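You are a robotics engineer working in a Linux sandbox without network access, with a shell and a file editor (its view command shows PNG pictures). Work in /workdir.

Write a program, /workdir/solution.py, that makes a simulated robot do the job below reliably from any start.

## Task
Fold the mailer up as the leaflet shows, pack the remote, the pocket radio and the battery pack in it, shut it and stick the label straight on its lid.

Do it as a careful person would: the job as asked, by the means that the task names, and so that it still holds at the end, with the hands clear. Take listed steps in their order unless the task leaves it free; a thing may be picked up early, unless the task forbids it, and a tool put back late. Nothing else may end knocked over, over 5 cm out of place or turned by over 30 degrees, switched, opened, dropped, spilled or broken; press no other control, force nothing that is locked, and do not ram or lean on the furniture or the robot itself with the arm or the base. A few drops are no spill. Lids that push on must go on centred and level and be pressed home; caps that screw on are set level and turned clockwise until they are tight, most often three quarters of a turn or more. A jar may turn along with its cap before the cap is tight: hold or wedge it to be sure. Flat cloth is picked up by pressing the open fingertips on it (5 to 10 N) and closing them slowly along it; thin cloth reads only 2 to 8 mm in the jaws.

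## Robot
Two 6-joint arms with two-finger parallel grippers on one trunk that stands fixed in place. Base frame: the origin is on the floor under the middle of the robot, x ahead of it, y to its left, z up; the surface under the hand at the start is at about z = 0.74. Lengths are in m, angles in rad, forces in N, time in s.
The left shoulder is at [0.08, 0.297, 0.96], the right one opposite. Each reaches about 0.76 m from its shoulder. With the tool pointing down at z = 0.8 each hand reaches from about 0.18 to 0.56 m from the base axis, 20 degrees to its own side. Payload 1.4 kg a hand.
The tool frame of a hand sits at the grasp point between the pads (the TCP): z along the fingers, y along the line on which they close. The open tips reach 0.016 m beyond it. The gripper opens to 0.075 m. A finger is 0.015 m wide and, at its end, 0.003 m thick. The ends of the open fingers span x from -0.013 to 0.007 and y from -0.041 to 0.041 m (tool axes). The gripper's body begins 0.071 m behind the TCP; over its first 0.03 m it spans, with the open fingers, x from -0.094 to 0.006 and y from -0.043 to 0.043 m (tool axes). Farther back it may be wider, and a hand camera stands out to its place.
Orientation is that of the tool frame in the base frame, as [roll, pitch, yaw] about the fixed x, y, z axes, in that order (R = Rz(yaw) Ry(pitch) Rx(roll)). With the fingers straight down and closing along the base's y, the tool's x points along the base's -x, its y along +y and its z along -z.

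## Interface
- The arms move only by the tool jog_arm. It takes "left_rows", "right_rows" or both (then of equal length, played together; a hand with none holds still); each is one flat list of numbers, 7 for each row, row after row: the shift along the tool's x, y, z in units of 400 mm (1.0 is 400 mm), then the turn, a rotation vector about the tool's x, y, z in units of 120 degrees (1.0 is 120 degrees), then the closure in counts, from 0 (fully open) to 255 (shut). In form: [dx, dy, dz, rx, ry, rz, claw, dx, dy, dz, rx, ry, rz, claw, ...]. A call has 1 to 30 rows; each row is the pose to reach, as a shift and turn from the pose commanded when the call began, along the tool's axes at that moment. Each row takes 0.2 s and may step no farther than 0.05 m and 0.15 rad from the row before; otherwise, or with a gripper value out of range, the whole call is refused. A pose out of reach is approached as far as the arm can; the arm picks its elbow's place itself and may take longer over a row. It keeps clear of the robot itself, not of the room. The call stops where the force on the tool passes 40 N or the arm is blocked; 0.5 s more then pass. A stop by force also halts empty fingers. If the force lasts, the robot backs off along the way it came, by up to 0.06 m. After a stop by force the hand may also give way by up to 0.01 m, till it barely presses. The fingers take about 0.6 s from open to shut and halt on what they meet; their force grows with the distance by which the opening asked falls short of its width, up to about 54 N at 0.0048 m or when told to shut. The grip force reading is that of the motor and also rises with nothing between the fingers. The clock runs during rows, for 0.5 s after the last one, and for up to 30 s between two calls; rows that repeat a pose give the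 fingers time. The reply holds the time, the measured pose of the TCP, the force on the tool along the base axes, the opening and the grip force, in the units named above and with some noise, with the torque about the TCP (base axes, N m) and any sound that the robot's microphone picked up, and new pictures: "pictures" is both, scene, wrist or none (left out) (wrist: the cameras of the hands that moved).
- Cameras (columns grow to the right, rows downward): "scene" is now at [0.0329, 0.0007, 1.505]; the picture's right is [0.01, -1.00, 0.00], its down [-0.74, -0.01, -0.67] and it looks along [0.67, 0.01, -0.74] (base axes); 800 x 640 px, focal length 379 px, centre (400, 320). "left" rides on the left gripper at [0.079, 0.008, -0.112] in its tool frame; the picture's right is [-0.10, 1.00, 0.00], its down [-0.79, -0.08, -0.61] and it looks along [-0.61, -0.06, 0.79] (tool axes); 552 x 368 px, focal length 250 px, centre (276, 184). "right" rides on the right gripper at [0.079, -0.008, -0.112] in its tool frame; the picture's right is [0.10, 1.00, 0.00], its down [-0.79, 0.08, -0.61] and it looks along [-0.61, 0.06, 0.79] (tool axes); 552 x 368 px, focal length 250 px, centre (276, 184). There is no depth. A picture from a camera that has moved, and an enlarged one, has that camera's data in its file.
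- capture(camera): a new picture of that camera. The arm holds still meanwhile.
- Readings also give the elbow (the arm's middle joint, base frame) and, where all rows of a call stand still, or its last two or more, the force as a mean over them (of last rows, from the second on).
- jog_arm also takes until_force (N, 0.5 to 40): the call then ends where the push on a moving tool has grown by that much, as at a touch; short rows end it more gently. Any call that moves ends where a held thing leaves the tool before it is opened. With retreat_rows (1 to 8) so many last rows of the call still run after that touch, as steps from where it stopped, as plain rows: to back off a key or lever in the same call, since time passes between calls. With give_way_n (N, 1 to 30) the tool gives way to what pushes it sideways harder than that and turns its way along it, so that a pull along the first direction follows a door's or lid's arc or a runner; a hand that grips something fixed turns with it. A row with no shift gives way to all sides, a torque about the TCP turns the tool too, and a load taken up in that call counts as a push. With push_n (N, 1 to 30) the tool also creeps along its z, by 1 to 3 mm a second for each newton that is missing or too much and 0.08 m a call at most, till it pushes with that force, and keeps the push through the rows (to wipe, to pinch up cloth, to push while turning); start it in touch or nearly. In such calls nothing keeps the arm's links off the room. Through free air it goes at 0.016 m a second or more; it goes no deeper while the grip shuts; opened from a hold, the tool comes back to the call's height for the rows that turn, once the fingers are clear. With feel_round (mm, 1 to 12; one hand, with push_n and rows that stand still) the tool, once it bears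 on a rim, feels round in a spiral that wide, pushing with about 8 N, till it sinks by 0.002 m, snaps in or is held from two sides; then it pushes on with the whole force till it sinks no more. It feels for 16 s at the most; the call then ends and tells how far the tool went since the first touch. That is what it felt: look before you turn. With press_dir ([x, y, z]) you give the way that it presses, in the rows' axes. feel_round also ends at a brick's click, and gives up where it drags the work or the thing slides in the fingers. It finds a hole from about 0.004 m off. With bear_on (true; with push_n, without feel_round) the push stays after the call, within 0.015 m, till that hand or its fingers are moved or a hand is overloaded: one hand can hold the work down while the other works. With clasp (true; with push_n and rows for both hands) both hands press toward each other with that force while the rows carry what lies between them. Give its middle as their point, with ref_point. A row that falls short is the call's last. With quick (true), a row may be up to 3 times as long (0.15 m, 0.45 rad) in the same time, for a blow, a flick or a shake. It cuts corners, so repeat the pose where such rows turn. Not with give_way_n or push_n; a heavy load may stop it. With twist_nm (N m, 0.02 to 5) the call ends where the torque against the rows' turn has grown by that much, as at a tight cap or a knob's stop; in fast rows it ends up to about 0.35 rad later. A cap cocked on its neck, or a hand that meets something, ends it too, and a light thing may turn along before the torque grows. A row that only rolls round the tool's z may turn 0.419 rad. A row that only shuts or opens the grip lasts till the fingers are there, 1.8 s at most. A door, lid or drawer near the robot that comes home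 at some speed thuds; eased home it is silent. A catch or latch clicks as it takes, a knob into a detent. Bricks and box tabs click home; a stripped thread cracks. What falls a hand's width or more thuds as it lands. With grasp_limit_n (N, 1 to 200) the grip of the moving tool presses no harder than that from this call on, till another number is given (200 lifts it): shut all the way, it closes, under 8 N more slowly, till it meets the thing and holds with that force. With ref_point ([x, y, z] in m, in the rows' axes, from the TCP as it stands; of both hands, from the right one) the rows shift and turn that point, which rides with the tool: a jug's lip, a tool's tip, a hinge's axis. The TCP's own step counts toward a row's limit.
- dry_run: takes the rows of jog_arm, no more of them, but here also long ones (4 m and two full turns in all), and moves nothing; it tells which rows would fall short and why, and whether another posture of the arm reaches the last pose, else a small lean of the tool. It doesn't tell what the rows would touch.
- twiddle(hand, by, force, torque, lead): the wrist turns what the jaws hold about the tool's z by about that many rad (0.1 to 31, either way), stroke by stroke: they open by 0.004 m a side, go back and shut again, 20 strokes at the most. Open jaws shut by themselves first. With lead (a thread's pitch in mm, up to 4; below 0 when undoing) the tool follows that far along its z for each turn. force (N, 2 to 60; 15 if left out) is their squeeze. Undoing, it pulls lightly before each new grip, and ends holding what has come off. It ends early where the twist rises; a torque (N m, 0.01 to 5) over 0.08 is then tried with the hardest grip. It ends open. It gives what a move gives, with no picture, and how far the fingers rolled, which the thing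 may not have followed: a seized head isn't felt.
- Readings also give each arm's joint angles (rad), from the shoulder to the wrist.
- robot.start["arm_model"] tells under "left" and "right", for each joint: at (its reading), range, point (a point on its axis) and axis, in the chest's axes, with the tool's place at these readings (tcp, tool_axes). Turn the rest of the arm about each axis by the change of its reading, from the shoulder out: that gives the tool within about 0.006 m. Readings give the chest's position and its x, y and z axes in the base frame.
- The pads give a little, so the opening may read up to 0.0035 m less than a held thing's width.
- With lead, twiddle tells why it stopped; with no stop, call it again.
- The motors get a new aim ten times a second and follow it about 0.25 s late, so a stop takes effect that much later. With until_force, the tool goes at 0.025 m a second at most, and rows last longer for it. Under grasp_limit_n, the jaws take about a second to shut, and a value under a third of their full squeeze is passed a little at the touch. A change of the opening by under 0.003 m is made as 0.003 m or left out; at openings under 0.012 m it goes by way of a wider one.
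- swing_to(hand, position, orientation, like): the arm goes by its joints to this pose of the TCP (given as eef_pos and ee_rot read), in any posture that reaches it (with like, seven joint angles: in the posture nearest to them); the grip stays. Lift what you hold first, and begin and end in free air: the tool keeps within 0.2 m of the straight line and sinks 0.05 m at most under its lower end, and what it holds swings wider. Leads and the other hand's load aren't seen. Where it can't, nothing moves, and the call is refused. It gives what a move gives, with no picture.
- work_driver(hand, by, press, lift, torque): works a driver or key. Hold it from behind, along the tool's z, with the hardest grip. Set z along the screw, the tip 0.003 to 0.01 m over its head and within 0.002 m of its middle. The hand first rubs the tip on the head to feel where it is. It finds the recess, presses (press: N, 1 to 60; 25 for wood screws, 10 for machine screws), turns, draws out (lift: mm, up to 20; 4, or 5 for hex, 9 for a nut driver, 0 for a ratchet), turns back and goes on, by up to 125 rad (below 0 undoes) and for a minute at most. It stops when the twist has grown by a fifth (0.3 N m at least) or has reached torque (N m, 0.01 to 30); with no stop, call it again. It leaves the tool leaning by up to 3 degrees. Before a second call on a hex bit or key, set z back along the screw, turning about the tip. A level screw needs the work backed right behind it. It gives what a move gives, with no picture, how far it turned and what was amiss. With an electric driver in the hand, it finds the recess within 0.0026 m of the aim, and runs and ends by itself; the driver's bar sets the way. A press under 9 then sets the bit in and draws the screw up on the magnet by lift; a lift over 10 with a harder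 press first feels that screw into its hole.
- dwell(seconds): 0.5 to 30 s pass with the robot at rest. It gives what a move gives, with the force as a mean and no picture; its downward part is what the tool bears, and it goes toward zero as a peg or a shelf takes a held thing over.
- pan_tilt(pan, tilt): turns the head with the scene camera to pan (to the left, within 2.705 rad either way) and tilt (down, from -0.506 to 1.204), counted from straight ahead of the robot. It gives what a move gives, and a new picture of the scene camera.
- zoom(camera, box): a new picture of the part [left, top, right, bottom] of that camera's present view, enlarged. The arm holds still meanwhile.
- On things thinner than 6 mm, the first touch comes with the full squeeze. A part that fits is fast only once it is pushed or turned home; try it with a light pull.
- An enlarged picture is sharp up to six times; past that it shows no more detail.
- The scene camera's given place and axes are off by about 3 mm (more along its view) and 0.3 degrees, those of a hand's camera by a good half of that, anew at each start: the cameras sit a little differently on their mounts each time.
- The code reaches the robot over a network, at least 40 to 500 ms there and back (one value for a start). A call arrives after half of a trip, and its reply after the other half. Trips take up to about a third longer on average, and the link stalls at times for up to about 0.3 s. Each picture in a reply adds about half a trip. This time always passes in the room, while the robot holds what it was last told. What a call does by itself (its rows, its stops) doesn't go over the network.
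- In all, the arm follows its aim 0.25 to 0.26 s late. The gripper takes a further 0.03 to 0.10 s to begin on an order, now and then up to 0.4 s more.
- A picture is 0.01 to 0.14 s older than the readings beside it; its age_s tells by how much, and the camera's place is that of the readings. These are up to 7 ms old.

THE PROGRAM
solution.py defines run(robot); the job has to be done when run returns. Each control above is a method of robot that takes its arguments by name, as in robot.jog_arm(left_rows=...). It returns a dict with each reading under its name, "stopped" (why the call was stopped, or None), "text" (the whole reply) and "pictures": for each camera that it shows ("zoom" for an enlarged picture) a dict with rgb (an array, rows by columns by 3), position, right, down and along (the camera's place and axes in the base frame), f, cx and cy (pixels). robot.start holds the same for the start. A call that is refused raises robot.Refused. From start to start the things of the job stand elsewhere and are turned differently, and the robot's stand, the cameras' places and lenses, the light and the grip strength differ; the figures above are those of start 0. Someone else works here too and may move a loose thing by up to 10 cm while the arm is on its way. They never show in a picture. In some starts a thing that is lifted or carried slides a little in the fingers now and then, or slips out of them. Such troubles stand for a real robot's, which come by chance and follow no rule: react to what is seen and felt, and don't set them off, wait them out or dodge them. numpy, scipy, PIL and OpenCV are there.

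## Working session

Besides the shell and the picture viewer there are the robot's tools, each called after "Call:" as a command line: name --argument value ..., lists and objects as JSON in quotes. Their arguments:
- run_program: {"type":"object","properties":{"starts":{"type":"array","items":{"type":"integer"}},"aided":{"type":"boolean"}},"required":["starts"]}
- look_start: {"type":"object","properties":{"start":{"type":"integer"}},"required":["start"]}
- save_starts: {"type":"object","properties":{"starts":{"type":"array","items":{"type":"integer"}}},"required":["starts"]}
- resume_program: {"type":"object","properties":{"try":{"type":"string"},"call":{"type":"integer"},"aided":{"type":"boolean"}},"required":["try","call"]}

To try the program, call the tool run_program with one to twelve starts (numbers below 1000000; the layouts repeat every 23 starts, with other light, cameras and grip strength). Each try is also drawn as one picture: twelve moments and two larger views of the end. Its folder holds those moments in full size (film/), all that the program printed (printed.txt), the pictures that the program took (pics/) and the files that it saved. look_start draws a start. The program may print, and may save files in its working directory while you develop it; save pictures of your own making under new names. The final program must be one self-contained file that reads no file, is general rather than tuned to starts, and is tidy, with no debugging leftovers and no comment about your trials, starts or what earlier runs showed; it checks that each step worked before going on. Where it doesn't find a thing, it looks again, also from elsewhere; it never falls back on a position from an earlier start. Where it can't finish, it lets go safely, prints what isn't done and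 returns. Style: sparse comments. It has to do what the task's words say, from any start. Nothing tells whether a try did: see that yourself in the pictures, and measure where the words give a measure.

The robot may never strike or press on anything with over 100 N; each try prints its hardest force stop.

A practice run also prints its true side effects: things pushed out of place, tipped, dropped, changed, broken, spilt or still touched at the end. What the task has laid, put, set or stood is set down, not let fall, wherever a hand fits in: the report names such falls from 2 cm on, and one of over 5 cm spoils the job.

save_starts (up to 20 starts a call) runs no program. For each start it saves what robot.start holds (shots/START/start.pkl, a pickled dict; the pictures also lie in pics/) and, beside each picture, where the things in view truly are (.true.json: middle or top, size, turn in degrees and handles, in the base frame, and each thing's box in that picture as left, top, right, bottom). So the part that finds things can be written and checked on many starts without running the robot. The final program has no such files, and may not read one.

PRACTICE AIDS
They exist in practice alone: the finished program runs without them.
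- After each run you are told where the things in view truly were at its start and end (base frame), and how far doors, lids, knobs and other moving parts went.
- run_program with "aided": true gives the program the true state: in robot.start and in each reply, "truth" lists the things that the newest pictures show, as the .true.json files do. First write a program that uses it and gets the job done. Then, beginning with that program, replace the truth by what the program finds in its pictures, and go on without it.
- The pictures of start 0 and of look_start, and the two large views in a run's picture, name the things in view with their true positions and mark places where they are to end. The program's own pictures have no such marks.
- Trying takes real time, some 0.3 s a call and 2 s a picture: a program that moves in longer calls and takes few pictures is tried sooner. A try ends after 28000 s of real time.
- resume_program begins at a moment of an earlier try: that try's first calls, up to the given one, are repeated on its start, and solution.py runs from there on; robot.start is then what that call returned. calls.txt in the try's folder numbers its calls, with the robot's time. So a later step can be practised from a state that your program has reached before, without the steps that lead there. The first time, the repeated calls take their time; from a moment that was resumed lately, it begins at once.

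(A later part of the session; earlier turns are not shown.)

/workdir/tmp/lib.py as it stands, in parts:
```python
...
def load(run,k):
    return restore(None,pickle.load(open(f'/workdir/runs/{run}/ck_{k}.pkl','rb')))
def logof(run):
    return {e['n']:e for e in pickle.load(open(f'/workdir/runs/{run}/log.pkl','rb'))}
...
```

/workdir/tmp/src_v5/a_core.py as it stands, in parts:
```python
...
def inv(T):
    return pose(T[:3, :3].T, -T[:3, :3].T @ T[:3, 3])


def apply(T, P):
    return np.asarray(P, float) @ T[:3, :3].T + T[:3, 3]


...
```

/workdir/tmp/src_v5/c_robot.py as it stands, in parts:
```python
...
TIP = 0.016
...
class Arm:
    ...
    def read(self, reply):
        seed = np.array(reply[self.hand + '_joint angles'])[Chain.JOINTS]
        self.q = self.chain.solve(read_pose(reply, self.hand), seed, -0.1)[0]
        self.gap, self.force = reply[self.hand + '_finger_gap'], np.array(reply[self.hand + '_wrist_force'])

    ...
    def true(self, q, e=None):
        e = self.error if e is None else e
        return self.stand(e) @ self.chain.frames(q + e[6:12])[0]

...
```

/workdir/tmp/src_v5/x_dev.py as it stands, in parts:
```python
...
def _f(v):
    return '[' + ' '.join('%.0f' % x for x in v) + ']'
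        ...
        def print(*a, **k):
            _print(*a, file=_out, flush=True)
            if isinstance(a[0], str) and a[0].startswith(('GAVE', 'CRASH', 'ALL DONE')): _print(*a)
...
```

Call:
run_program --starts '[7,1,12,19,21,9,14,11]' --aided true

```text
start 7: the program ran to its end; ended at 436 s after 203 calls; force stops 0; side effects: none; picture: runs/060_start7/film.png
truly, at the start (base frame, m): mailer middle [0.415, -0.078, 0.741], turned -86.0 degrees; remote middle [0.583, 0.295, 0.748], turned 92.0 degrees; mailer inside top [0.419, -0.078, 0.743], turned -86.0 degrees; pocket radio middle [0.312, 0.284, 0.749], turned 96.0 degrees; battery pack middle [0.566, 0.155, 0.748], turned -42.0 degrees; label middle [0.486, -0.407, 0.815], turned -80.0 degrees; mailer front wall middle [0.319, -0.085, 0.741], turned to 0.0 degrees (shut 90.0, open 0.0); mailer right front ear middle [0.329, -0.213, 0.741], turned to -0.0 degrees (shut 90.0, open 0.0); mailer right outer wall middle [0.425, -0.214, 0.741], turned to 0.0 degrees (shut 90.0, open 0.0); mailer left front ear middle [0.311, 0.043, 0.741], turned to -0.0 degrees (shut 90.0, open 0.0); mailer right wall top middle [0.427, -0.25, 0.741], turned to 0.0 degrees (shut 90.0, open 0.0); mailer right inner wall middle [0.43, -0.285, 0.741], turned to 0.0 degrees (shut 90.0, open 0.0); mailer back wall middle [0.511, -0.071, 0.741], turned to -0.0 degrees (shut 90.0, open 0.0); mailer left outer wall middle [0.405, 0.057, 0.741], turned to 0.0 degrees (shut 90.0, open 0.0); mailer right back ear middle [0.519, -0.2, 0.741], turned to 0.0 degrees (shut 90.0, open 0.0); mailer left wall top middle [0.403, 0.093, 0.741], turned to 0.0 degrees (shut 90.0, open 0.0)
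truly, at the end (base frame, m): mailer middle [0.415, 0.0, 0.742], turned -88.0 degrees; remote middle [0.484, 0.336, 0.748], turned 91.0 degrees; mailer inside top [0.419, 0.001, 0.743], turned -88.0 degrees; pocket radio middle [0.304, 0.32, 0.749], turned 91.0 degrees; battery pack middle [0.402, 0.361, 0.748], turned 1.0 degrees; mailer front wall middle [0.318, -0.003, 0.742], turned to 0.7 degrees (shut 90.0, open 0.0); mailer right front ear middle [0.323, -0.131, 0.742], turned to 0.8 degrees (shut 90.0, open 0.0); mailer right outer wall middle [0.419, -0.135, 0.742], turned to 0.1 degrees (shut 90.0, open 0.0); mailer left front ear middle [0.315, 0.126, 0.742], turned to 0.1 degrees (shut 90.0, open 0.0); mailer right wall top middle [0.42, -0.171, 0.742], turned to -0.1 degrees (shut 90.0, open 0.0); mailer left outer wall middle [0.41, 0.136, 0.742], turned to 0.1 degrees (shut 90.0, open 0.0); mailer right inner wall middle [0.421, -0.207, 0.742], turned to 0.1 degrees (shut 90.0, open 0.0); mailer back wall middle [0.511, 0.003, 0.742], turned to -0.0 degrees (shut 90.0, open 0.0); mailer left wall top middle [0.409, 0.172, 0.742], turned to 0.2 degrees (shut 90.0, open 0.0); mailer left back ear middle [0.506, 0.132, 0.742], turned to 0.2 degrees (shut 90.0, open 0.0); mailer left inner wall middle [0.408, 0.208, 0.742], turned to -0.1 degrees (shut 90.0, open 0.0)
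truly, parts that move: mailer front wall turns from 90 (shut) to 0 (open) degrees: 0 at the start, -0.7 to 13.7 on the way, 0.7 at the end; mailer right front ear turns from 90 (shut) to 0 (open) degrees: -0 at the start, -0 to 0.9 on the way, 0.8 at the end; mailer right outer wall turns from 90 (shut) to 0 (open) degrees: 0 at the start, -0.2 to 0.8 on the way, 0.1 at the end; mailer left front ear turns from 90 (shut) to 0 (open) degrees: -0 at the start, -0 to 0.5 on the way, 0.1 at the end; mailer right wall top turns from 90 (shut) to 0 (open) degrees: 0 at the start, -0.3 to 0 on the way, -0.1 at the end; mailer right inner wall turns from 90 (shut) to 0 (open) degrees: 0 at the start, 0 to 0.4 on the way, 0.1 at the end; mailer back wall turns from 90 (shut) to 0 (open) degrees: -0 at the start, -0.1 to 0.2 on the way, -0 at the end; mailer left outer wall turns from 90 (shut) to 0 (open) degrees: 0 at the start, 0 to 0.2 on the way, 0.1 at the end

start 1: the program ran to its end; ended at 370 s after 191 calls; force stops 2, the hardest at 40 N; side effects: none; picture: runs/060_start1/film.png
truly, at the start (base frame, m): mailer middle [0.403, 0.129, 0.741], turned -123.0 degrees; remote middle [0.476, 0.436, 0.748], turned -10.0 degrees; mailer inside top [0.406, 0.127, 0.743], turned -123.0 degrees; pocket radio middle [0.316, 0.432, 0.749], turned -54.0 degrees; battery pack middle [0.642, 0.488, 0.748], turned 87.0 degrees; label middle [0.345, -0.22, 0.815], turned -88.0 degrees; label feeder middle [0.371, -0.219, 0.777], turned -88.0 degrees; mailer left front ear middle [0.394, 0.289, 0.741], turned to -0.0 degrees (shut 90.0, open 0.0); mailer front wall middle [0.323, 0.182, 0.741], turned to 0.0 degrees (shut 90.0, open 0.0); mailer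 left outer wall middle [0.478, 0.242, 0.741], turned to 0.0 degrees (shut 90.0, open 0.0); mailer left wall top middle [0.498, 0.272, 0.741], turned to 0.0 degrees (shut 90.0, open 0.0); mailer left inner wall middle [0.517, 0.302, 0.741], turned to 0.0 degrees (shut 90.0, open 0.0); mailer right inner wall middle [0.289, -0.044, 0.741], turned to 0.0 degrees (shut 90.0, open 0.0); mailer left back ear middle [0.553, 0.184, 0.741], turned to 0.0 degrees (shut 90.0, open 0.0); mailer right front ear middle [0.253, 0.074, 0.741], turned to -0.0 degrees (shut 90.0, open 0.0); mailer right lid wing middle [0.5, -0.074, 0.741], turned to 0.0 degrees (shut 90.0, open 0.0)
truly, at the end (base frame, m): mailer middle [0.418, 0.129, 0.742], turned -91.0 degrees; remote middle [0.426, 0.496, 0.748], turned -45.0 degrees; mailer inside top [0.422, 0.129, 0.743], turned -91.0 degrees; pocket radio middle [0.305, 0.522, 0.749], turned -90.0 degrees; battery pack middle [0.642, 0.488, 0.748], turned 87.0 degrees; label middle [0.345, -0.22, 0.815], turned -88.0 degrees; mailer left front ear middle [0.325, 0.259, 0.742], turned to 0.5 degrees (shut 90.0, open 0.0); label feeder middle [0.371, -0.219, 0.777], turned -88.0 degrees; mailer left inner wall middle [0.421, 0.336, 0.742], turned to -0.0 degrees (shut 90.0, open 0.0); mailer left wall top middle [0.421, 0.301, 0.742], turned to 0.3 degrees (shut 90.0, open 0.0); mailer left outer wall middle [0.42, 0.265, 0.742], turned to 0.1 degrees (shut 90.0, open 0.0); mailer front wall middle [0.322, 0.13, 0.742], turned to 0.4 degrees (shut 90.0, open 0.0)
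truly, parts that move: mailer left front ear turns from 90 (shut) to 0 (open) degrees: -0 at the start, -0 to 0.5 on the way, 0.5 at the end; mailer front wall turns from 90 (shut) to 0 (open) degrees: 0 at the start, -0.9 to 14.6 on the way, 0.4 at the end; mailer left outer wall turns from 90 (shut) to 0 (open) degrees: 0 at the start, 0 to 0.4 on the way, 0.1 at the end; mailer left wall top turns from 90 (shut) to 0 (open) degrees: 0 at the start, 0 to 0.4 on the way, 0.3 at the end; mailer left inner wall turns from 90 (shut) to 0 (open) degrees: 0 at the start, 0 to 0 on the way, -0 at the end; mailer right inner wall turns from 90 (shut) to 0 (open) degrees: 0 at the start, 0 to 0.3 on the way, 0.1 at the end; mailer left back ear turns from 90 (shut) to 0 (open) degrees: 0 at the start, 0 to 0.3 on the way, 0.3 at the end; mailer right front ear turns from 90 (shut) to 0 (open) degrees: -0 at the start, -0 to 0.3 on the way, 0.3 at the end

start 12: the program ran to its end; ended at 298 s after 153 calls; force stops 1, the hardest at 40 N; side effects: none; picture: runs/060_start12/film.png
truly, at the start (base frame, m): mailer middle [0.449, 0.077, 0.741], turned -110.0 degrees; remote middle [0.414, 0.432, 0.748], turned 77.0 degrees; mailer inside top [0.452, 0.076, 0.743], turned -110.0 degrees; pocket radio middle [0.545, 0.373, 0.749], turned -29.0 degrees; battery pack middle [0.657, 0.389, 0.748], turned 9.0 degrees; label middle [0.668, -0.373, 0.815], turned -53.0 degrees; mailer right front ear middle [0.316, -0.012, 0.741], turned to -0.0 degrees (shut 90.0, open 0.0); mailer right wall top middle [0.391, -0.085, 0.741], turned to 0.0 degrees (shut 90.0, open 0.0); mailer right outer wall middle [0.403, -0.051, 0.741], turned to 0.0 degrees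 (shut 90.0, open 0.0); mailer right inner wall middle [0.379, -0.118, 0.741], turned to 0.0 degrees (shut 90.0, open 0.0); mailer front wall middle [0.358, 0.109, 0.741], turned to 0.0 degrees (shut 90.0, open 0.0); mailer right back ear middle [0.495, -0.076, 0.741], turned to 0.0 degrees (shut 90.0, open 0.0); mailer back wall middle [0.54, 0.045, 0.741], turned to -0.0 degrees (shut 90.0, open 0.0); mailer left front ear middle [0.402, 0.23, 0.741], turned to -0.0 degrees (shut 90.0, open 0.0); mailer left outer wall middle [0.494, 0.205, 0.741], turned to 0.0 degrees (shut 90.0, open 0.0); mailer right lid wing middle [0.591, -0.097, 0.741], turned to 0.0 degrees (shut 90.0, open 0.0)
truly, at the end (base frame, m): mailer middle [0.517, -0.002, 0.742], turned -86.0 degrees; mailer inside top [0.521, -0.002, 0.743], turned -86.0 degrees; label middle [0.668, -0.373, 0.815], turned -53.0 degrees; mailer front wall middle [0.421, -0.009, 0.742], turned to 0.1 degrees (shut 90.0, open 0.0); mailer left front ear middle [0.414, 0.12, 0.742], turned to 0.2 degrees (shut 90.0, open 0.0); mailer left outer wall middle [0.508, 0.133, 0.742], turned to 0.1 degrees (shut 90.0, open 0.0); mailer right front ear middle [0.431, -0.137, 0.742], turned to 0.4 degrees (shut 90.0, open 0.0); mailer left wall top middle [0.506, 0.169, 0.742], turned to -0.1 degrees (shut 90.0, open 0.0); mailer left inner wall middle [0.503, 0.204, 0.742], turned to 0.1 degrees (shut 90.0, open 0.0); mailer right outer wall middle [0.527, -0.138, 0.742], turned to 0.1 degrees (shut 90.0, open 0.0); mailer back wall middle [0.614, 0.004, 0.742], turned to -0.0 degrees (shut 90.0, open 0.0); mailer left back ear middle [0.604, 0.133, 0.742], turned to 0.3 degrees (shut 90.0, open 0.0); mailer right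 wall top middle [0.529, -0.174, 0.742], turned to -0.1 degrees (shut 90.0, open 0.0); mailer right back ear middle [0.621, -0.124, 0.742], turned to 0.4 degrees (shut 90.0, open 0.0); mailer right inner wall middle [0.531, -0.209, 0.742], turned to 0.0 degrees (shut 90.0, open 0.0); mailer lid middle [0.708, 0.011, 0.742], turned to 0.0 degrees (shut 90.0, open 0.0)
truly, parts that move: mailer right front ear turns from 90 (shut) to 0 (open) degrees: -0 at the start, -0 to 0.7 on the way, 0.4 at the end; mailer right wall top turns from 90 (shut) to 0 (open) degrees: 0 at the start, -0.2 to 0 on the way, -0.1 at the end; mailer right outer wall turns from 90 (shut) to 0 (open) degrees: 0 at the start, 0 to 0.5 on the way, 0.1 at the end; mailer right inner wall turns from 90 (shut) to 0 (open) degrees: 0 at the start, 0 to 0.2 on the way, 0 at the end; mailer front wall turns from 90 (shut) to 0 (open) degrees: 0 at the start, -0.4 to 14.8 on the way, 0.1 at the end; mailer right back ear turns from 90 (shut) to 0 (open) degrees: 0 at the start, 0 to 0.4 on the way, 0.4 at the end; mailer back wall turns from 90 (shut) to 0 (open) degrees: -0 at the start, -0.1 to 0.1 on the way, -0 at the end; mailer left front ear turns from 90 (shut) to 0 (open) degrees: -0 at the start, -0 to 0.2 on the way, 0.2 at the end

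start 19: the program ran to its end; ended at 355 s after 182 calls; force stops 2, the hardest at 40 N; side effects: none; picture: runs/060_start19/film.png
truly, at the start (base frame, m): mailer middle [0.4, -0.008, 0.741], turned -72.0 degrees; remote middle [0.437, 0.304, 0.748], turned 79.0 degrees; mailer inside top [0.403, -0.007, 0.743], turned -72.0 degrees; pocket radio middle [0.678, 0.426, 0.749], turned -9.0 degrees; battery pack middle [0.538, 0.316, 0.748], turned -7.0 degrees; label middle [0.5, -0.379, 0.815], turned -53.0 degrees; label feeder middle [0.521, -0.364, 0.777], turned -53.0 degrees; mailer right front ear middle [0.35, -0.16, 0.741], turned to -0.0 degrees (shut 90.0, open 0.0); mailer right inner wall middle [0.465, -0.205, 0.741], turned to 0.0 degrees (shut 90.0, open 0.0); mailer left inner wall middle [0.334, 0.188, 0.741], turned to 0.0 degrees (shut 90.0, open 0.0); mailer right wall top middle [0.454, -0.171, 0.741], turned to 0.0 degrees (shut 90.0, open 0.0); mailer right outer wall middle [0.443, -0.137, 0.741], turned to 0.0 degrees (shut 90.0, open 0.0); mailer left wall top middle [0.345, 0.155, 0.741], turned to 0.0 degrees (shut 90.0, open 0.0)
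truly, at the end (base frame, m): mailer middle [0.459, 0.006, 0.742], turned -84.0 degrees; remote middle [0.387, 0.36, 0.748], turned 46.0 degrees; mailer inside top [0.463, 0.007, 0.743], turned -84.0 degrees; pocket radio middle [0.678, 0.426, 0.749], turned -9.0 degrees; battery pack middle [0.538, 0.316, 0.748], turned -7.0 degrees; label middle [0.5, -0.379, 0.815], turned -53.0 degrees; mailer front wall middle [0.364, -0.004, 0.742], turned to 0.5 degrees (shut 90.0, open 0.0); mailer right front ear middle [0.379, -0.132, 0.742], turned to 0.2 degrees (shut 90.0, open 0.0); mailer right outer wall middle [0.474, -0.129, 0.742], turned to 0.1 degrees (shut 90.0, open 0.0); mailer left front ear middle [0.351, 0.124, 0.742], turned to 0.0 degrees (shut 90.0, open 0.0); mailer right wall top middle [0.478, -0.164, 0.742], turned to -0.2 degrees (shut 90.0, open 0.0); mailer right inner wall middle [0.482, -0.199, 0.742], turned to 0.1 degrees (shut 90.0, open 0.0); mailer left outer wall middle [0.444, 0.142, 0.742], turned to 0.0 degrees (shut 90.0, open 0.0); mailer back wall middle [0.555, 0.017, 0.742], turned to -0.0 degrees (shut 90.0, open 0.0); mailer left wall top middle [0.44, 0.177, 0.742], turned to 0.1 degrees (shut 90.0, open 0.0); mailer left inner wall middle [0.437, 0.212, 0.742], turned to -0.1 degrees (shut 90.0, open 0.0)
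truly, parts that move: mailer right front ear turns from 90 (shut) to 0 (open) degrees: -0 at the start, -0 to 0.2 on the way, 0.2 at the end; mailer right inner wall turns from 90 (shut) to 0 (open) degrees: 0 at the start, 0 to 0.3 on the way, 0.1 at the end; mailer left inner wall turns from 90 (shut) to 0 (open) degrees: 0 at the start, -0.1 to 0 on the way, -0.1 at the end; mailer right wall top turns from 90 (shut) to 0 (open) degrees: 0 at the start, -0.2 to 0 on the way, -0.2 at the end; mailer right outer wall turns from 90 (shut) to 0 (open) degrees: 0 at the start, -0.2 to 0.8 on the way, 0.1 at the end; mailer left wall top turns from 90 (shut) to 0 (open) degrees: 0 at the start, 0 to 0.4 on the way, 0.1 at the end; mailer left outer wall turns from 90 (shut) to 0 (open) degrees: 0 at the start, 0 to 0.3 on the way, 0 at the end; mailer left back ear turns from 90 (shut) to 0 (open) degrees: 0 at the start, 0 to 0.3 on the way, 0.3 at the end

start 21: the program ran to its end; ended at 458 s after 244 calls; force stops 3, the hardest at 40 N; side effects: none; picture: runs/060_start21/film.png
truly, at the start (base frame, m): mailer middle [0.37, -0.042, 0.741], turned -70.0 degrees; remote middle [0.383, 0.291, 0.748], turned -82.0 degrees; mailer inside top [0.374, -0.04, 0.743], turned -70.0 degrees; pocket radio middle [0.279, 0.259, 0.749], turned -178.0 degrees; battery pack middle [0.551, 0.278, 0.748], turned -56.0 degrees; label middle [0.483, -0.35, 0.815], turned -106.0 degrees; mailer left inner wall middle [0.299, 0.153, 0.741], turned to 0.0 degrees (shut 90.0, open 0.0); mailer left wall top middle [0.311, 0.12, 0.741], turned to 0.0 degrees (shut 90.0, open 0.0); mailer left outer wall middle [0.323, 0.086, 0.741], turned to 0.0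 degrees (shut 90.0, open 0.0); mailer left back ear middle [0.415, 0.112, 0.741], turned to 0.0 degrees (shut 90.0, open 0.0); mailer left lid wing middle [0.511, 0.134, 0.741], turned to 0.0 degrees (shut 90.0, open 0.0); mailer left front ear middle [0.236, 0.046, 0.741], turned to -0.0 degrees (shut 90.0, open 0.0); mailer back wall middle [0.461, -0.008, 0.741], turned to -0.0 degrees (shut 90.0, open 0.0); label feeder middle [0.508, -0.357, 0.777], turned -106.0 degrees; mailer lid middle [0.55, 0.024, 0.741], turned to 0.0 degrees (shut 90.0, open 0.0); mailer right front ear middle [0.325, -0.195, 0.741], turned to -0.0 degrees (shut 90.0, open 0.0)
truly, at the end (base frame, m): mailer middle [0.401, 0.004, 0.742], turned -89.0 degrees; remote middle [0.437, 0.341, 0.748], turned -89.0 degrees; mailer inside top [0.405, 0.004, 0.743], turned -89.0 degrees; pocket radio middle [0.299, 0.463, 0.749], turned -180.0 degrees; battery pack middle [0.357, 0.363, 0.748], turned -90.0 degrees; mailer front wall middle [0.305, 0.001, 0.742], turned to 0.1 degrees (shut 90.0, open 0.0); mailer right front ear middle [0.309, -0.127, 0.742], turned to 0.4 degrees (shut 90.0, open 0.0); mailer right outer wall middle [0.404, -0.132, 0.742], turned to 0.3 degrees (shut 90.0, open 0.0); mailer left front ear middle [0.303, 0.13, 0.742], turned to 0.1 degrees (shut 90.0, open 0.0); mailer right wall top middle [0.405, -0.168, 0.742], turned to -0.1 degrees (shut 90.0, open 0.0); mailer right inner wall middle [0.406, -0.203, 0.742], turned to 0.0 degrees (shut 90.0, open 0.0); mailer left outer wall middle [0.398, 0.14, 0.742], turned to 0.1 degrees (shut 90.0, open 0.0); mailer back wall middle [0.498, 0.006, 0.742], turned to -0.0 degrees (shut 90.0, open 0.0); mailer left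 wall top middle [0.397, 0.175, 0.742], turned to 0.7 degrees (shut 90.0, open 0.0); mailer left back ear middle [0.493, 0.135, 0.742], turned to 0.3 degrees (shut 90.0, open 0.0); mailer left inner wall middle [0.396, 0.211, 0.742], turned to 0.0 degrees (shut 90.0, open 0.0)
truly, parts that move: mailer left inner wall turns from 90 (shut) to 0 (open) degrees: 0 at the start, 0 to 0.2 on the way, 0 at the end; mailer left wall top turns from 90 (shut) to 0 (open) degrees: 0 at the start, -0.2 to 0.8 on the way, 0.7 at the end; mailer left outer wall turns from 90 (shut) to 0 (open) degrees: 0 at the start, 0 to 0.3 on the way, 0.1 at the end; mailer left back ear turns from 90 (shut) to 0 (open) degrees: 0 at the start, 0 to 0.4 on the way, 0.3 at the end; mailer left lid wing turns from 90 (shut) to 0 (open) degrees: 0 at the start, 0 to 0.2 on the way, 0.2 at the end; mailer left front ear turns from 90 (shut) to 0 (open) degrees: -0 at the start, -0 to 0.2 on the way, 0.1 at the end; mailer back wall turns from 90 (shut) to 0 (open) degrees: -0 at the start, -0.1 to 0.2 on the way, -0 at the end; mailer lid turns from 90 (shut) to 0 (open) degrees: 0 at the start, 0 to 0 on the way, 0 at the end

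start 9: the program ran to its end; ended at 427 s after 254 calls; force stops 2, the hardest at 40 N; side effects: none; picture: runs/060_start9/film.png
truly, at the start (base frame, m): mailer middle [0.424, -0.166, 0.741], turned -118.0 degrees; remote middle [0.683, 0.225, 0.748], turned 171.0 degrees; mailer inside top [0.427, -0.168, 0.743], turned -118.0 degrees; pocket radio middle [0.689, 0.088, 0.749], turned -171.0 degrees; battery pack middle [0.455, 0.232, 0.748], turned -128.0 degrees; label middle [0.409, -0.461, 0.815], turned -107.0 degrees; mailer front wall middle [0.339, -0.121, 0.741], turned to 0.0 degrees (shut 90.0, open 0.0); mailer right front ear middle [0.279, -0.235, 0.741], turned to -0.0 degrees (shut 90.0, open 0.0); mailer right outer wall middle [0.36, -0.286, 0.741], turned to 0.0 degrees (shut 90.0, open 0.0); mailer right wall top middle [0.343, -0.318, 0.741], turned to 0.0 degrees (shut 90.0, open 0.0); mailer back wall middle [0.509, -0.211, 0.741], turned to -0.0 degrees (shut 90.0, open 0.0); mailer right inner wall middle [0.327, -0.349, 0.741], turned to 0.0 degrees (shut 90.0, open 0.0); mailer right back ear middle [0.448, -0.324, 0.741], turned to 0.0 degrees (shut 90.0, open 0.0); mailer left front ear middle [0.4, -0.008, 0.741], turned to -0.0 degrees (shut 90.0, open 0.0); mailer left outer wall middle [0.488, -0.046, 0.741], turned to 0.0 degrees (shut 90.0, open 0.0); mailer left wall top middle [0.504, -0.014, 0.741], turned to 0.0 degrees (shut 90.0, open 0.0)
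truly, at the end (base frame, m): mailer middle [0.455, -0.002, 0.742], turned -90.0 degrees; remote middle [0.454, 0.411, 0.748], turned -180.0 degrees; pocket radio middle [0.562, 0.234, 0.749], turned -90.0 degrees; battery pack middle [0.484, 0.311, 0.748], turned -135.0 degrees; label middle [0.409, -0.461, 0.815], turned -107.0 degrees; mailer front wall middle [0.358, -0.001, 0.742], turned to 0.1 degrees (shut 90.0, open 0.0); mailer left front ear middle [0.36, 0.127, 0.742], turned to 0.2 degrees (shut 90.0, open 0.0); mailer left outer wall middle [0.456, 0.134, 0.742], turned to 0.0 degrees (shut 90.0, open 0.0); mailer right front ear middle [0.358, -0.13, 0.742], turned to 0.5 degrees (shut 90.0, open 0.0); mailer left wall top middle [0.456, 0.17, 0.742], turned to -0.0 degrees (shut 90.0, open 0.0); mailer left inner wall middle [0.456, 0.205, 0.742], turned to -0.0 degrees (shut 90.0, open 0.0); mailer right outer wall middle [0.453, -0.138, 0.742], turned to 0.2 degrees (shut 90.0, open 0.0); mailer back wall middle [0.551, -0.003, 0.742], turned to -0.0 degrees (shut 90.0, open 0.0); mailer right wall top middle [0.453, -0.174, 0.742], turned to -0.2 degrees (shut 90.0, open 0.0); mailer right back ear middle [0.549, -0.132, 0.742], turned to 0.3 degrees (shut 90.0, open 0.0); mailer right inner wall middle [0.453, -0.209, 0.742], turned to 0.1 degrees (shut 90.0, open 0.0)
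truly, parts that move: mailer front wall turns from 90 (shut) to 0 (open) degrees: 0 at the start, -0.7 to 13.7 on the way, 0.1 at the end; mailer right front ear turns from 90 (shut) to 0 (open) degrees: -0 at the start, -0 to 0.6 on the way, 0.5 at the end; mailer right outer wall turns from 90 (shut) to 0 (open) degrees: 0 at the start, -0.2 to 0.8 on the way, 0.2 at the end; mailer right wall top turns from 90 (shut) to 0 (open) degrees: 0 at the start, -0.2 to 0.4 on the way, -0.2 at the end; mailer back wall turns from 90 (shut) to 0 (open) degrees: -0 at the start, -0.1 to 0.2 on the way, -0 at the end; mailer right inner wall turns from 90 (shut) to 0 (open) degrees: 0 at the start, 0 to 0.3 on the way, 0.1 at the end; mailer right back ear turns from 90 (shut) to 0 (open) degrees: 0 at the start, 0 to 0.3 on the way, 0.3 at the end; mailer left front ear turns from 90 (shut) to 0 (open) degrees: -0 at the start, -0.1 to 0.3 on the way, 0.2 at the end

start 14: the program ran to its end; ended at 430 s after 221 calls; force stops 2, the hardest at 40 N; side effects: none; picture: runs/060_start14/film.png
truly, at the start (base frame, m): mailer middle [0.423, -0.101, 0.741], turned -118.0 degrees; remote middle [0.63, 0.218, 0.748], turned 175.0 degrees; mailer inside top [0.427, -0.103, 0.743], turned -118.0 degrees; pocket radio middle [0.491, 0.216, 0.749], turned 69.0 degrees; battery pack middle [0.648, -0.001, 0.748], turned -24.0 degrees; label middle [0.567, -0.483, 0.815], turned -50.0 degrees; mailer right outer wall middle [0.36, -0.222, 0.741], turned to 0.0 degrees (shut 90.0, open 0.0); mailer right wall top middle [0.343, -0.253, 0.741], turned to 0.0 degrees (shut 90.0, open 0.0); mailer right inner wall middle [0.327, -0.285, 0.741], turned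 to 0.0 degrees (shut 90.0, open 0.0); mailer left front ear middle [0.399, 0.057, 0.741], turned to -0.0 degrees (shut 90.0, open 0.0); mailer right front ear middle [0.279, -0.171, 0.741], turned to -0.0 degrees (shut 90.0, open 0.0); mailer right back ear middle [0.448, -0.259, 0.741], turned to 0.0 degrees (shut 90.0, open 0.0); mailer front wall middle [0.338, -0.056, 0.741], turned to 0.0 degrees (shut 90.0, open 0.0); mailer left outer wall middle [0.487, 0.019, 0.741], turned to 0.0 degrees (shut 90.0, open 0.0); mailer back wall middle [0.509, -0.146, 0.741], turned to -0.0 degrees (shut 90.0, open 0.0); mailer left wall top middle [0.503, 0.051, 0.741], turned to 0.0 degrees (shut 90.0, open 0.0)
truly, at the end (base frame, m): mailer middle [0.454, -0.004, 0.742], turned -86.0 degrees; remote middle [0.454, 0.356, 0.748], turned 180.0 degrees; mailer inside top [0.458, -0.004, 0.743], turned -86.0 degrees; pocket radio middle [0.441, 0.436, 0.749], turned 0.0 degrees; battery pack middle [0.563, 0.238, 0.748], turned -44.0 degrees; label middle [0.567, -0.483, 0.815], turned -50.0 degrees; mailer right front ear middle [0.367, -0.139, 0.742], turned to 0.4 degrees (shut 90.0, open 0.0); mailer right inner wall middle [0.467, -0.211, 0.742], turned to 0.0 degrees (shut 90.0, open 0.0); mailer right wall top middle [0.465, -0.176, 0.742], turned to -0.1 degrees (shut 90.0, open 0.0); mailer left inner wall middle [0.441, 0.202, 0.742], turned to -0.0 degrees (shut 90.0, open 0.0); label feeder middle [0.587, -0.467, 0.777], turned -50.0 degrees
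truly, parts that move: mailer right outer wall turns from 90 (shut) to 0 (open) degrees: 0 at the start, -0.3 to 0.7 on the way, 0.2 at the end; mailer right wall top turns from 90 (shut) to 0 (open) degrees: 0 at the start, -0.2 to 0.2 on the way, -0.1 at the end; mailer right inner wall turns from 90 (shut) to 0 (open) degrees: 0 at the start, 0 to 0.2 on the way, 0 at the end; mailer left front ear turns from 90 (shut) to 0 (open) degrees: -0 at the start, -0 to 0.2 on the way, 0.1 at the end; mailer right front ear turns from 90 (shut) to 0 (open) degrees: -0 at the start, -0 to 0.4 on the way, 0.4 at the end; mailer right back ear turns from 90 (shut) to 0 (open) degrees: 0 at the start, 0 to 0.1 on the way, 0.1 at the end; mailer front wall turns from 90 (shut) to 0 (open) degrees: 0 at the start, -0.8 to 14.1 on the way, 0.4 at the end; mailer left outer wall turns from 90 (shut) to 0 (open) degrees: 0 at the start, 0 to 0.3 on the way, 0.1 at the end

start 11: the program ran to its end; ended at 322 s after 180 calls; force stops 1, the hardest at 40 N; side effects: none; picture: runs/060_start11/film.png
truly, at the start (base frame, m): mailer middle [0.421, 0.061, 0.741], turned -60.0 degrees; remote middle [0.629, 0.506, 0.748], turned -86.0 degrees; mailer inside top [0.424, 0.063, 0.743], turned -60.0 degrees; pocket radio middle [0.362, 0.342, 0.749], turned 143.0 degrees; battery pack middle [0.486, 0.521, 0.748], turned 176.0 degrees; label middle [0.539, -0.327, 0.815], turned -72.0 degrees; mailer front wall middle [0.337, 0.013, 0.741], turned to 0.0 degrees (shut 90.0, open 0.0); mailer left front ear middle [0.274, 0.125, 0.741], turned to -0.0 degrees (shut 90.0, open 0.0); mailer right front ear middle [0.403, -0.098, 0.741], turned to -0.0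 degrees (shut 90.0, open 0.0); mailer left outer wall middle [0.353, 0.179, 0.741], turned to 0.0 degrees (shut 90.0, open 0.0); mailer left wall top middle [0.335, 0.21, 0.741], turned to 0.0 degrees (shut 90.0, open 0.0); mailer right outer wall middle [0.489, -0.057, 0.741], turned to 0.0 degrees (shut 90.0, open 0.0); mailer left inner wall middle [0.317, 0.24, 0.741], turned to 0.0 degrees (shut 90.0, open 0.0); mailer right wall top middle [0.507, -0.088, 0.741], turned to 0.0 degrees (shut 90.0, open 0.0); mailer back wall middle [0.505, 0.109, 0.741], turned to -0.0 degrees (shut 90.0, open 0.0); mailer left back ear middle [0.439, 0.22, 0.741], turned to 0.0 degrees (shut 90.0, open 0.0)
truly, at the end (base frame, m): mailer middle [0.459, -0.002, 0.742], turned -85.0 degrees; remote middle [0.629, 0.506, 0.748], turned -86.0 degrees; mailer inside top [0.463, -0.002, 0.743], turned -85.0 degrees; pocket radio middle [0.366, 0.374, 0.749], turned 136.0 degrees; battery pack middle [0.486, 0.521, 0.748], turned 176.0 degrees; mailer front wall middle [0.363, -0.01, 0.742], turned to 0.1 degrees (shut 90.0, open 0.0); mailer right front ear middle [0.374, -0.138, 0.742], turned to 0.6 degrees (shut 90.0, open 0.0); mailer left front ear middle [0.354, 0.118, 0.742], turned to 0.1 degrees (shut 90.0, open 0.0); mailer right outer wall middle [0.47, -0.138, 0.742], turned to 0.3 degrees (shut 90.0, open 0.0); mailer right wall top middle [0.472, -0.174, 0.742], turned to -0.1 degrees (shut 90.0, open 0.0); mailer left outer wall middle [0.448, 0.133, 0.742], turned to 0.0 degrees (shut 90.0, open 0.0); mailer right inner wall middle [0.475, -0.209, 0.742], turned to 0.1 degrees (shut 90.0, open 0.0); mailer back wall middle [0.555, 0.005, 0.742], turned to -0.0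 degrees (shut 90.0, open 0.0); mailer left wall top middle [0.445, 0.169, 0.742], turned to 0.3 degrees (shut 90.0, open 0.0); mailer left inner wall middle [0.442, 0.204, 0.742], turned to -0.1 degrees (shut 90.0, open 0.0); mailer left back ear middle [0.544, 0.133, 0.742], turned to 0.2 degrees (shut 90.0, open 0.0)
truly, parts that move: mailer front wall turns from 90 (shut) to 0 (open) degrees: 0 at the start, -0.7 to 13.7 on the way, 0.1 at the end; mailer left front ear turns from 90 (shut) to 0 (open) degrees: -0 at the start, -0 to 0.3 on the way, 0.1 at the end; mailer right front ear turns from 90 (shut) to 0 (open) degrees: -0 at the start, -0 to 0.6 on the way, 0.6 at the end; mailer left outer wall turns from 90 (shut) to 0 (open) degrees: 0 at the start, 0 to 0.2 on the way, 0 at the end; mailer left wall top turns from 90 (shut) to 0 (open) degrees: 0 at the start, 0 to 0.5 on the way, 0.3 at the end; mailer right outer wall turns from 90 (shut) to 0 (open) degrees: 0 at the start, -0.1 to 0.7 on the way, 0.3 at the end; mailer left inner wall turns from 90 (shut) to 0 (open) degrees: 0 at the start, -0.1 to 0 on the way, -0.1 at the end; mailer right wall top turns from 90 (shut) to 0 (open) degrees: 0 at the start, -0.3 to 0 on the way, -0.1 at the end
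```

```bash
cd /workdir; for k in A G C F B E D H; do grep -H "TRIAL $k" runs/060_*/log.txt | sed -e 's/runs.060_start//' -e 's/.log.txt:TRIAL//' | cut -c1-90 | sort -n; done
```

```text
1 A l f0 -0.0 p -131 -1.8 67.8 13N w0.0 -> F 14 gap 61.2 13N slid 9 11 
7 A r f0 0.1 p -132 -3.4 66.6 10N w0.6 -> F 14 gap 60.3 7N slid 7 11 
9 A r f0 -0.6 p -132 -1.5 67.1 11N w0.0 -> F 13 gap 61.8 14N slid 5 8 
11 A r f0 0.1 p -132 -1.3 67.8 13N w0.1 -> F 13 gap 61.2 10N slid 6 10 
12 A r f0 0.2 p -132 -2.9 68.8 20N w0.1 -> F 14 gap 62.4 10N slid 2 4 
14 A r f0 -0.0 p -132 -2.0 66.1 9N w0.3 -> F 0 gap 58.2 0N slid 7 13 
19 A trouble a hand met something
21 A trouble a hand met something
1 G l f0 -0.0 p -131 -2.0 68.2 16N w0.1 -> F 14 gap 62.3 9N slid 6 8 
7 G r f0 0.1 p -133 -4.8 68.5 16N w0.6 -> F 14 gap 62.2 11N slid 6 9 
9 G trouble a hand met something
11 G trouble a hand met something
12 G r f0 0.1 p -132 -3.5 67.8 15N w0.2 -> F 0 gap 58.2 0N slid 6 9 
14 G r f0 0.0 p -132 -2.3 67.2 13N w0.7 -> F 13 gap 61.6 14N slid 5 8 
19 G r f0 0.0 p -132 -2.8 68.6 21N w0.6 -> F 14 gap 61.9 16N slid 7 9 
21 G r f0 0.0 p -132 -2.5 69.0 17N w0.0 -> F 13 gap 62.1 18N slid 8 10 
1 C l f0 0.1 p -131 -2.2 70.6 10N w0.3 -> F 14 gap 61.7 14N slid 8 10 
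7 C r f0 0.3 p -132 -3.8 71.3 15N w0.3 -> F 14 gap 60.5 7N slid 6 10 
9 C r f0 0.1 p -131 -1.6 70.4 6N w0.0 -> F 13 gap 60.5 6N slid 6 10 
11 C r f0 -0.0 p -131 -1.5 71.7 15N w0.0 -> F 0 gap 59.2 0N slid 8 12 
12 C r f0 0.0 p -132 -2.7 70.4 8N w0.1 -> F 0 gap 58.2 0N slid 7 11 
14 C trouble a hand met something
19 C r f0 -0.0 p -131 -2.7 71.5 14N w0.1 -> F 14 gap 61.7 17N slid 5 7 
21 C trouble a hand met something
1 F trouble a hand met something
7 F r f0 -0.0 p -133 -3.5 71.0 14N w0.1 -> F 1 gap 58.0 0N slid 6 8 
9 F r f0 -0.0 p -131 -1.6 70.2 12N w0.0 -> F 14 gap 61.6 14N slid 6 9 
11 F r f0 0.1 p -132 -1.9 71.5 14N w0.1 -> F 14 gap 61.5 9N slid 7 11 
12 F r f0 0.1 p -132 -3.1 71.0 12N w0.0 -> F 0 gap 57.9 0N slid 4 8 
14 F r f0 0.1 p -131 -1.9 71.4 17N w0.2 -> F 13 gap 60.5 10N slid 8 11 
19 F trouble a hand met something
21 F r f0 0.1 p -132 -1.5 71.3 15N w0.1 -> F 14 gap 60.6 6N slid 3 6 
1 B l f0 0.6 p -131 -2.1 66.6 11N w0.4 -> F 15 gap 61.0 10N slid 7 8 
7 B r f0 0.1 p -132 -4.4 66.9 11N w0.1 -> F 14 gap 61.6 12N slid 4 6 
9 B r f0 -0.7 p -132 -1.6 66.7 9N w0.1 -> F 14 gap 60.9 8N slid 4 6 
11 B r f0 0.0 p -132 -2.0 67.0 12N w0.1 -> F 13 gap 60.5 9N slid 8 12 
12 B r f0 0.7 p -131 -3.1 67.5 12N w0.5 -> F 15 gap 61.4 9N slid 7 8 
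14 B r f0 0.1 p -131 -2.1 66.9 13N w0.3 -> F 14 gap 61.0 9N slid 8 11 
19 B r f0 0.6 p -132 -2.7 67.9 14N w0.9 -> F 15 gap 61.4 16N slid 5 7 
21 B r f0 0.1 p -132 -2.0 66.1 8N w0.4 -> F 14 gap 61.2 14N slid 3 5 
1 E l f0 0.6 p -132 -2.4 70.6 9N w0.0 -> F 0 gap 60.8 0N slid 7 8 
7 E r f0 0.2 p -132 -4.0 70.8 8N w0.2 -> F 13 gap 61.0 9N slid 5 7 
9 E trouble a hand met something
11 E r f0 0.3 p -132 -1.7 71.0 10N w0.3 -> F 13 gap 61.0 11N slid 7 10 
12 E trouble a hand met something
14 E r f0 0.1 p -131 -2.0 70.3 6N w0.0 -> F 13 gap 61.0 10N slid 9 12 
19 E r f0 0.3 p -132 -2.8 71.5 12N w0.3 -> F 14 gap 60.7 17N slid 6 9 
21 E r f0 0.1 p -131 -2.0 69.3 5N w0.1 -> F 14 gap 61.2 10N slid 6 8 
1 D l f0 0.2 p -129 -1.6 68.6 0N w0.1 -> F 1 gap 58.9 0N slid 14 14 
7 D r f0 0.2 p -133 -3.0 71.3 9N w0.5 -> F 0 gap 58.9 0N slid 4 7 
9 D r f0 -0.0 p -128 -1.9 69.5 3N w0.1 -> F 0 gap 59.0 0N slid 9 11 
11 D r f0 0.0 p -127 -1.6 70.3 6N w0.4 -> F 1 gap 58.3 0N slid 11 13 
12 D r f0 -0.0 p -130 -2.6 70.7 8N w0.1 -> F 0 gap 58.6 0N slid 11 13 
14 D r f0 -0.0 p -128 -1.9 70.3 5N w0.1 -> F 0 gap 58.2 0N slid 9 11 
19 D r f0 0.3 p -128 -2.5 70.6 5N w0.5 -> F 0 gap 59.8 0N slid 12 15 
21 D trouble a hand met something
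1 H trouble a hand met something
7 H l f0 0.1 p -129 -2.2 66.4 6N w0.0 -> F 0 gap 57.8 0N slid 14 14 
9 H l f0 -0.0 p -131 -2.3 67.1 7N w0.2 -> F 13 gap 60.7 11N slid 11 13 
11 H l f0 -0.0 p -134 -4.0 67.8 14N w0.1 -> F 14 gap 61.0 11N slid 6 7 
12 H l f0 0.2 p -132 -5.6 67.2 10N w0.6 -> F 13 gap 61.4 9N slid 6 7 
14 H l f0 -0.0 p -127 -2.8 66.9 8N w0.4 -> F 0 gap 59.6 0N slid 19 21 
19 H l f0 0.1 p -134 -4.3 67.7 15N w1.2 -> F 14 gap 62.2 15N slid 7 8 
21 H l f0 0.0 p -133 -2.2 67.9 16N w0.4 -> F 14 gap 61.2 11N slid 7 9 
```

```bash
cd /workdir; cat > tmp/c5.py <<'EOF'
exec(open('/workdir/tmp/lib.py').read())
for run in ('060_start21','060_start19','060_start9','060_start12','060_start1','060_start14'):
    job=load(run,2); log=logof(run)
    for n,l in log.items():
        if l['stopped'] and 'force' in l['stopped']:
            h='right' if 'right' in l['stopped'] else 'left'; arm=getattr(job,h); print(run,l['stopped'][:30])
            for k in range(n-3,n+1):
                if k not in log: continue
                r=log[k][h]; N=arm.true(r['q']); A=arm.true(r['aim_q']); s=-np.sign(N[:3,1]@job.B[:3,1])
                p=lambda M: _f(apply(inv(job.B)@M,[0.0065,s*r['gap']/2,TIP])*1e3)
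                print('  ',k,log[k]['name'],p(N),p(A),'gap %.0f'%(r['gap']*1e3),'F',_f(r['F']@job.B[:3,:3]),'dt %.1f'%(log[k]['clock']-log[k-1]['clock'] if k-1 in log else 0))
EOF
python3 tmp/c5.py
```

```text
060_start21 stopped in row 3 (right hand):
   114 jog_arm [41 -118 1] [50 -114 -2] gap 75 F [-4 -1 2] dt 1.5
   115 jog_arm [41 -120 -1] [49 -141 -33] gap 75 F [-2 -0 21] dt 1.9
   116 jog_arm [41 -119 -0] [49 -139 -33] gap 71 F [-0 -1 20] dt 1.5
   117 jog_arm [42 -115 6] [43 -114 -24] gap 62 F [-2 1 0] dt 1.2
060_start21 stopped in row 3 (right hand):
   134 jog_arm [43 -114 1] [51 -112 -2] gap 75 F [-5 -0 4] dt 1.5
   135 jog_arm [42 -117 -1] [50 -138 -33] gap 74 F [2 -4 23] dt 1.9
   136 jog_arm [42 -115 -1] [50 -136 -34] gap 69 F [0 -3 22] dt 1.9
   137 jog_arm [45 -114 11] [45 -112 -24] gap 61 F [-0 0 0] dt 1.2
060_start21 stopped in row 3 (right hand):
   193 jog_arm [45 -107 0] [60 -104 -3] gap 75 F [1 -2 7] dt 0.9
   194 jog_arm [38 -108 -1] [81 -144 -31] gap 75 F [2 -3 22] dt 2.1
   195 jog_arm [38 -107 -1] [81 -143 -31] gap 72 F [2 -4 23] dt 1.5
   196 jog_arm [36 -103 13] [72 -111 -21] gap 60 F [-2 3 -0] dt 1.5
060_start19 stopped in row 1 (right hand):
   55 jog_arm [31 -137 0] [31 -138 -3] gap 75 F [-1 -1 4] dt 1.5
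   56 jog_arm [47 -122 1] [50 -120 -2] gap 75 F [-1 0 1] dt 1.6
   57 jog_arm [46 -125 -2] [54 -149 -36] gap 75 F [-1 1 20] dt 2.1
   58 jog_arm [49 -120 2] [54 -145 -36] gap 67 F [-2 1 0] dt 1.3
060_start19 stopped in row 5 (right hand):
   84 jog_arm [62 -92 0] [69 -86 -1] gap 75 F [-1 1 1] dt 1.1
   85 jog_arm [61 -93 -3] [69 -123 -38] gap 74 F [1 -1 21] dt 2.0
   86 jog_arm [61 -92 -2] [69 -122 -38] gap 71 F [1 -1 21] dt 1.7
   87 jog_arm [65 -86 8] [62 -93 -30] gap 63 F [-1 3 0] dt 1.6
060_start9 stopped in row 2 (right hand):
   196 jog_arm [57 -110 4] [61 -109 1] gap 75 F [-7 4 -0] dt 1.4
   197 jog_arm [56 -112 1] [62 -131 -41] gap 75 F [2 -3 20] dt 1.8
   198 jog_arm [56 -110 1] [61 -129 -42] gap 70 F [-0 -1 20] dt 1.4
   199 jog_arm [59 -109 6] [56 -107 -33] gap 66 F [-1 1 1] dt 0.8
060_start9 stopped in row 3 (right hand):
   210 jog_arm [47 -98 0] [54 -94 -2] gap 75 F [-4 1 3] dt 1.5
   211 jog_arm [47 -101 -1] [64 -134 -49] gap 75 F [2 -3 26] dt 2.0
   212 jog_arm [47 -99 -2] [64 -131 -49] gap 68 F [-0 -2 25] dt 2.1
   213 jog_arm [50 -102 11] [55 -105 -41] gap 66 F [-5 3 0] dt 1.1
060_start12 stopped in row 1 (right hand):
   107 jog_arm [49 -127 3] [49 -129 -2] gap 75 F [1 -2 3] dt 1.4
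   108 jog_arm [65 -112 3] [68 -110 1] gap 75 F [3 -4 2] dt 1.7
   109 jog_arm [64 -114 -1] [68 -141 -48] gap 75 F [-1 0 20] dt 2.2
   110 jog_arm [67 -111 6] [68 -138 -48] gap 69 F [-2 1 0] dt 1.1
060_start1 stopped in row 1 (left hand): 
   145 jog_arm [-37 -116 0] [-38 -116 -2] gap 75 F [0 -1 4] dt 1.5
   146 jog_arm [-54 -99 0] [-54 -97 0] gap 75 F [-1 -4 4] dt 1.7
   147 jog_arm [-51 -101 -2] [-49 -128 -22] gap 74 F [2 1 22] dt 1.9
   148 jog_arm [-53 -98 1] [-49 -125 -22] gap 68 F [-0 -1 1] dt 1.0
060_start1 stopped in row 2 (right hand):
   183 jog_arm [38 -115 1] [51 -111 -7] gap 75 F [-7 2 2] dt 1.7
   184 jog_arm [42 -115 -4] [110 -154 -63] gap 75 F [0 -3 23] dt 2.8
   185 jog_arm [42 -113 -3] [111 -150 -64] gap 67 F [3 -3 23] dt 1.9
   186 jog_arm [35 -108 3] [100 -126 -54] gap 60 F [-1 0 1] dt 1.2
060_start14 stopped in row 4 (left hand): 
   59 jog_arm [-486 -277 240] [-488 -279 240] gap 74 F [-1 2 0] dt 4.5
   61 jog_arm [23 198 63] [19 199 63] gap 72 F [5 11 -1] dt 0.0
   62 jog_arm [17 191 19] [16 193 4] gap 72 F [1 2 -2] dt 1.9
060_start14 stopped in row 2 (right hand):
   213 jog_arm [52 -108 0] [55 -107 -2] gap 75 F [-5 2 1] dt 1.6
   214 jog_arm [52 -110 -2] [63 -134 -39] gap 74 F [-3 0 19] dt 2.2
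   215 jog_arm [52 -109 -2] [63 -133 -39] gap 71 F [-0 -0 19] dt 1.5
   216 jog_arm [53 -106 4] [55 -106 -31] gap 64 F [-1 1 -0] dt 1.2
```

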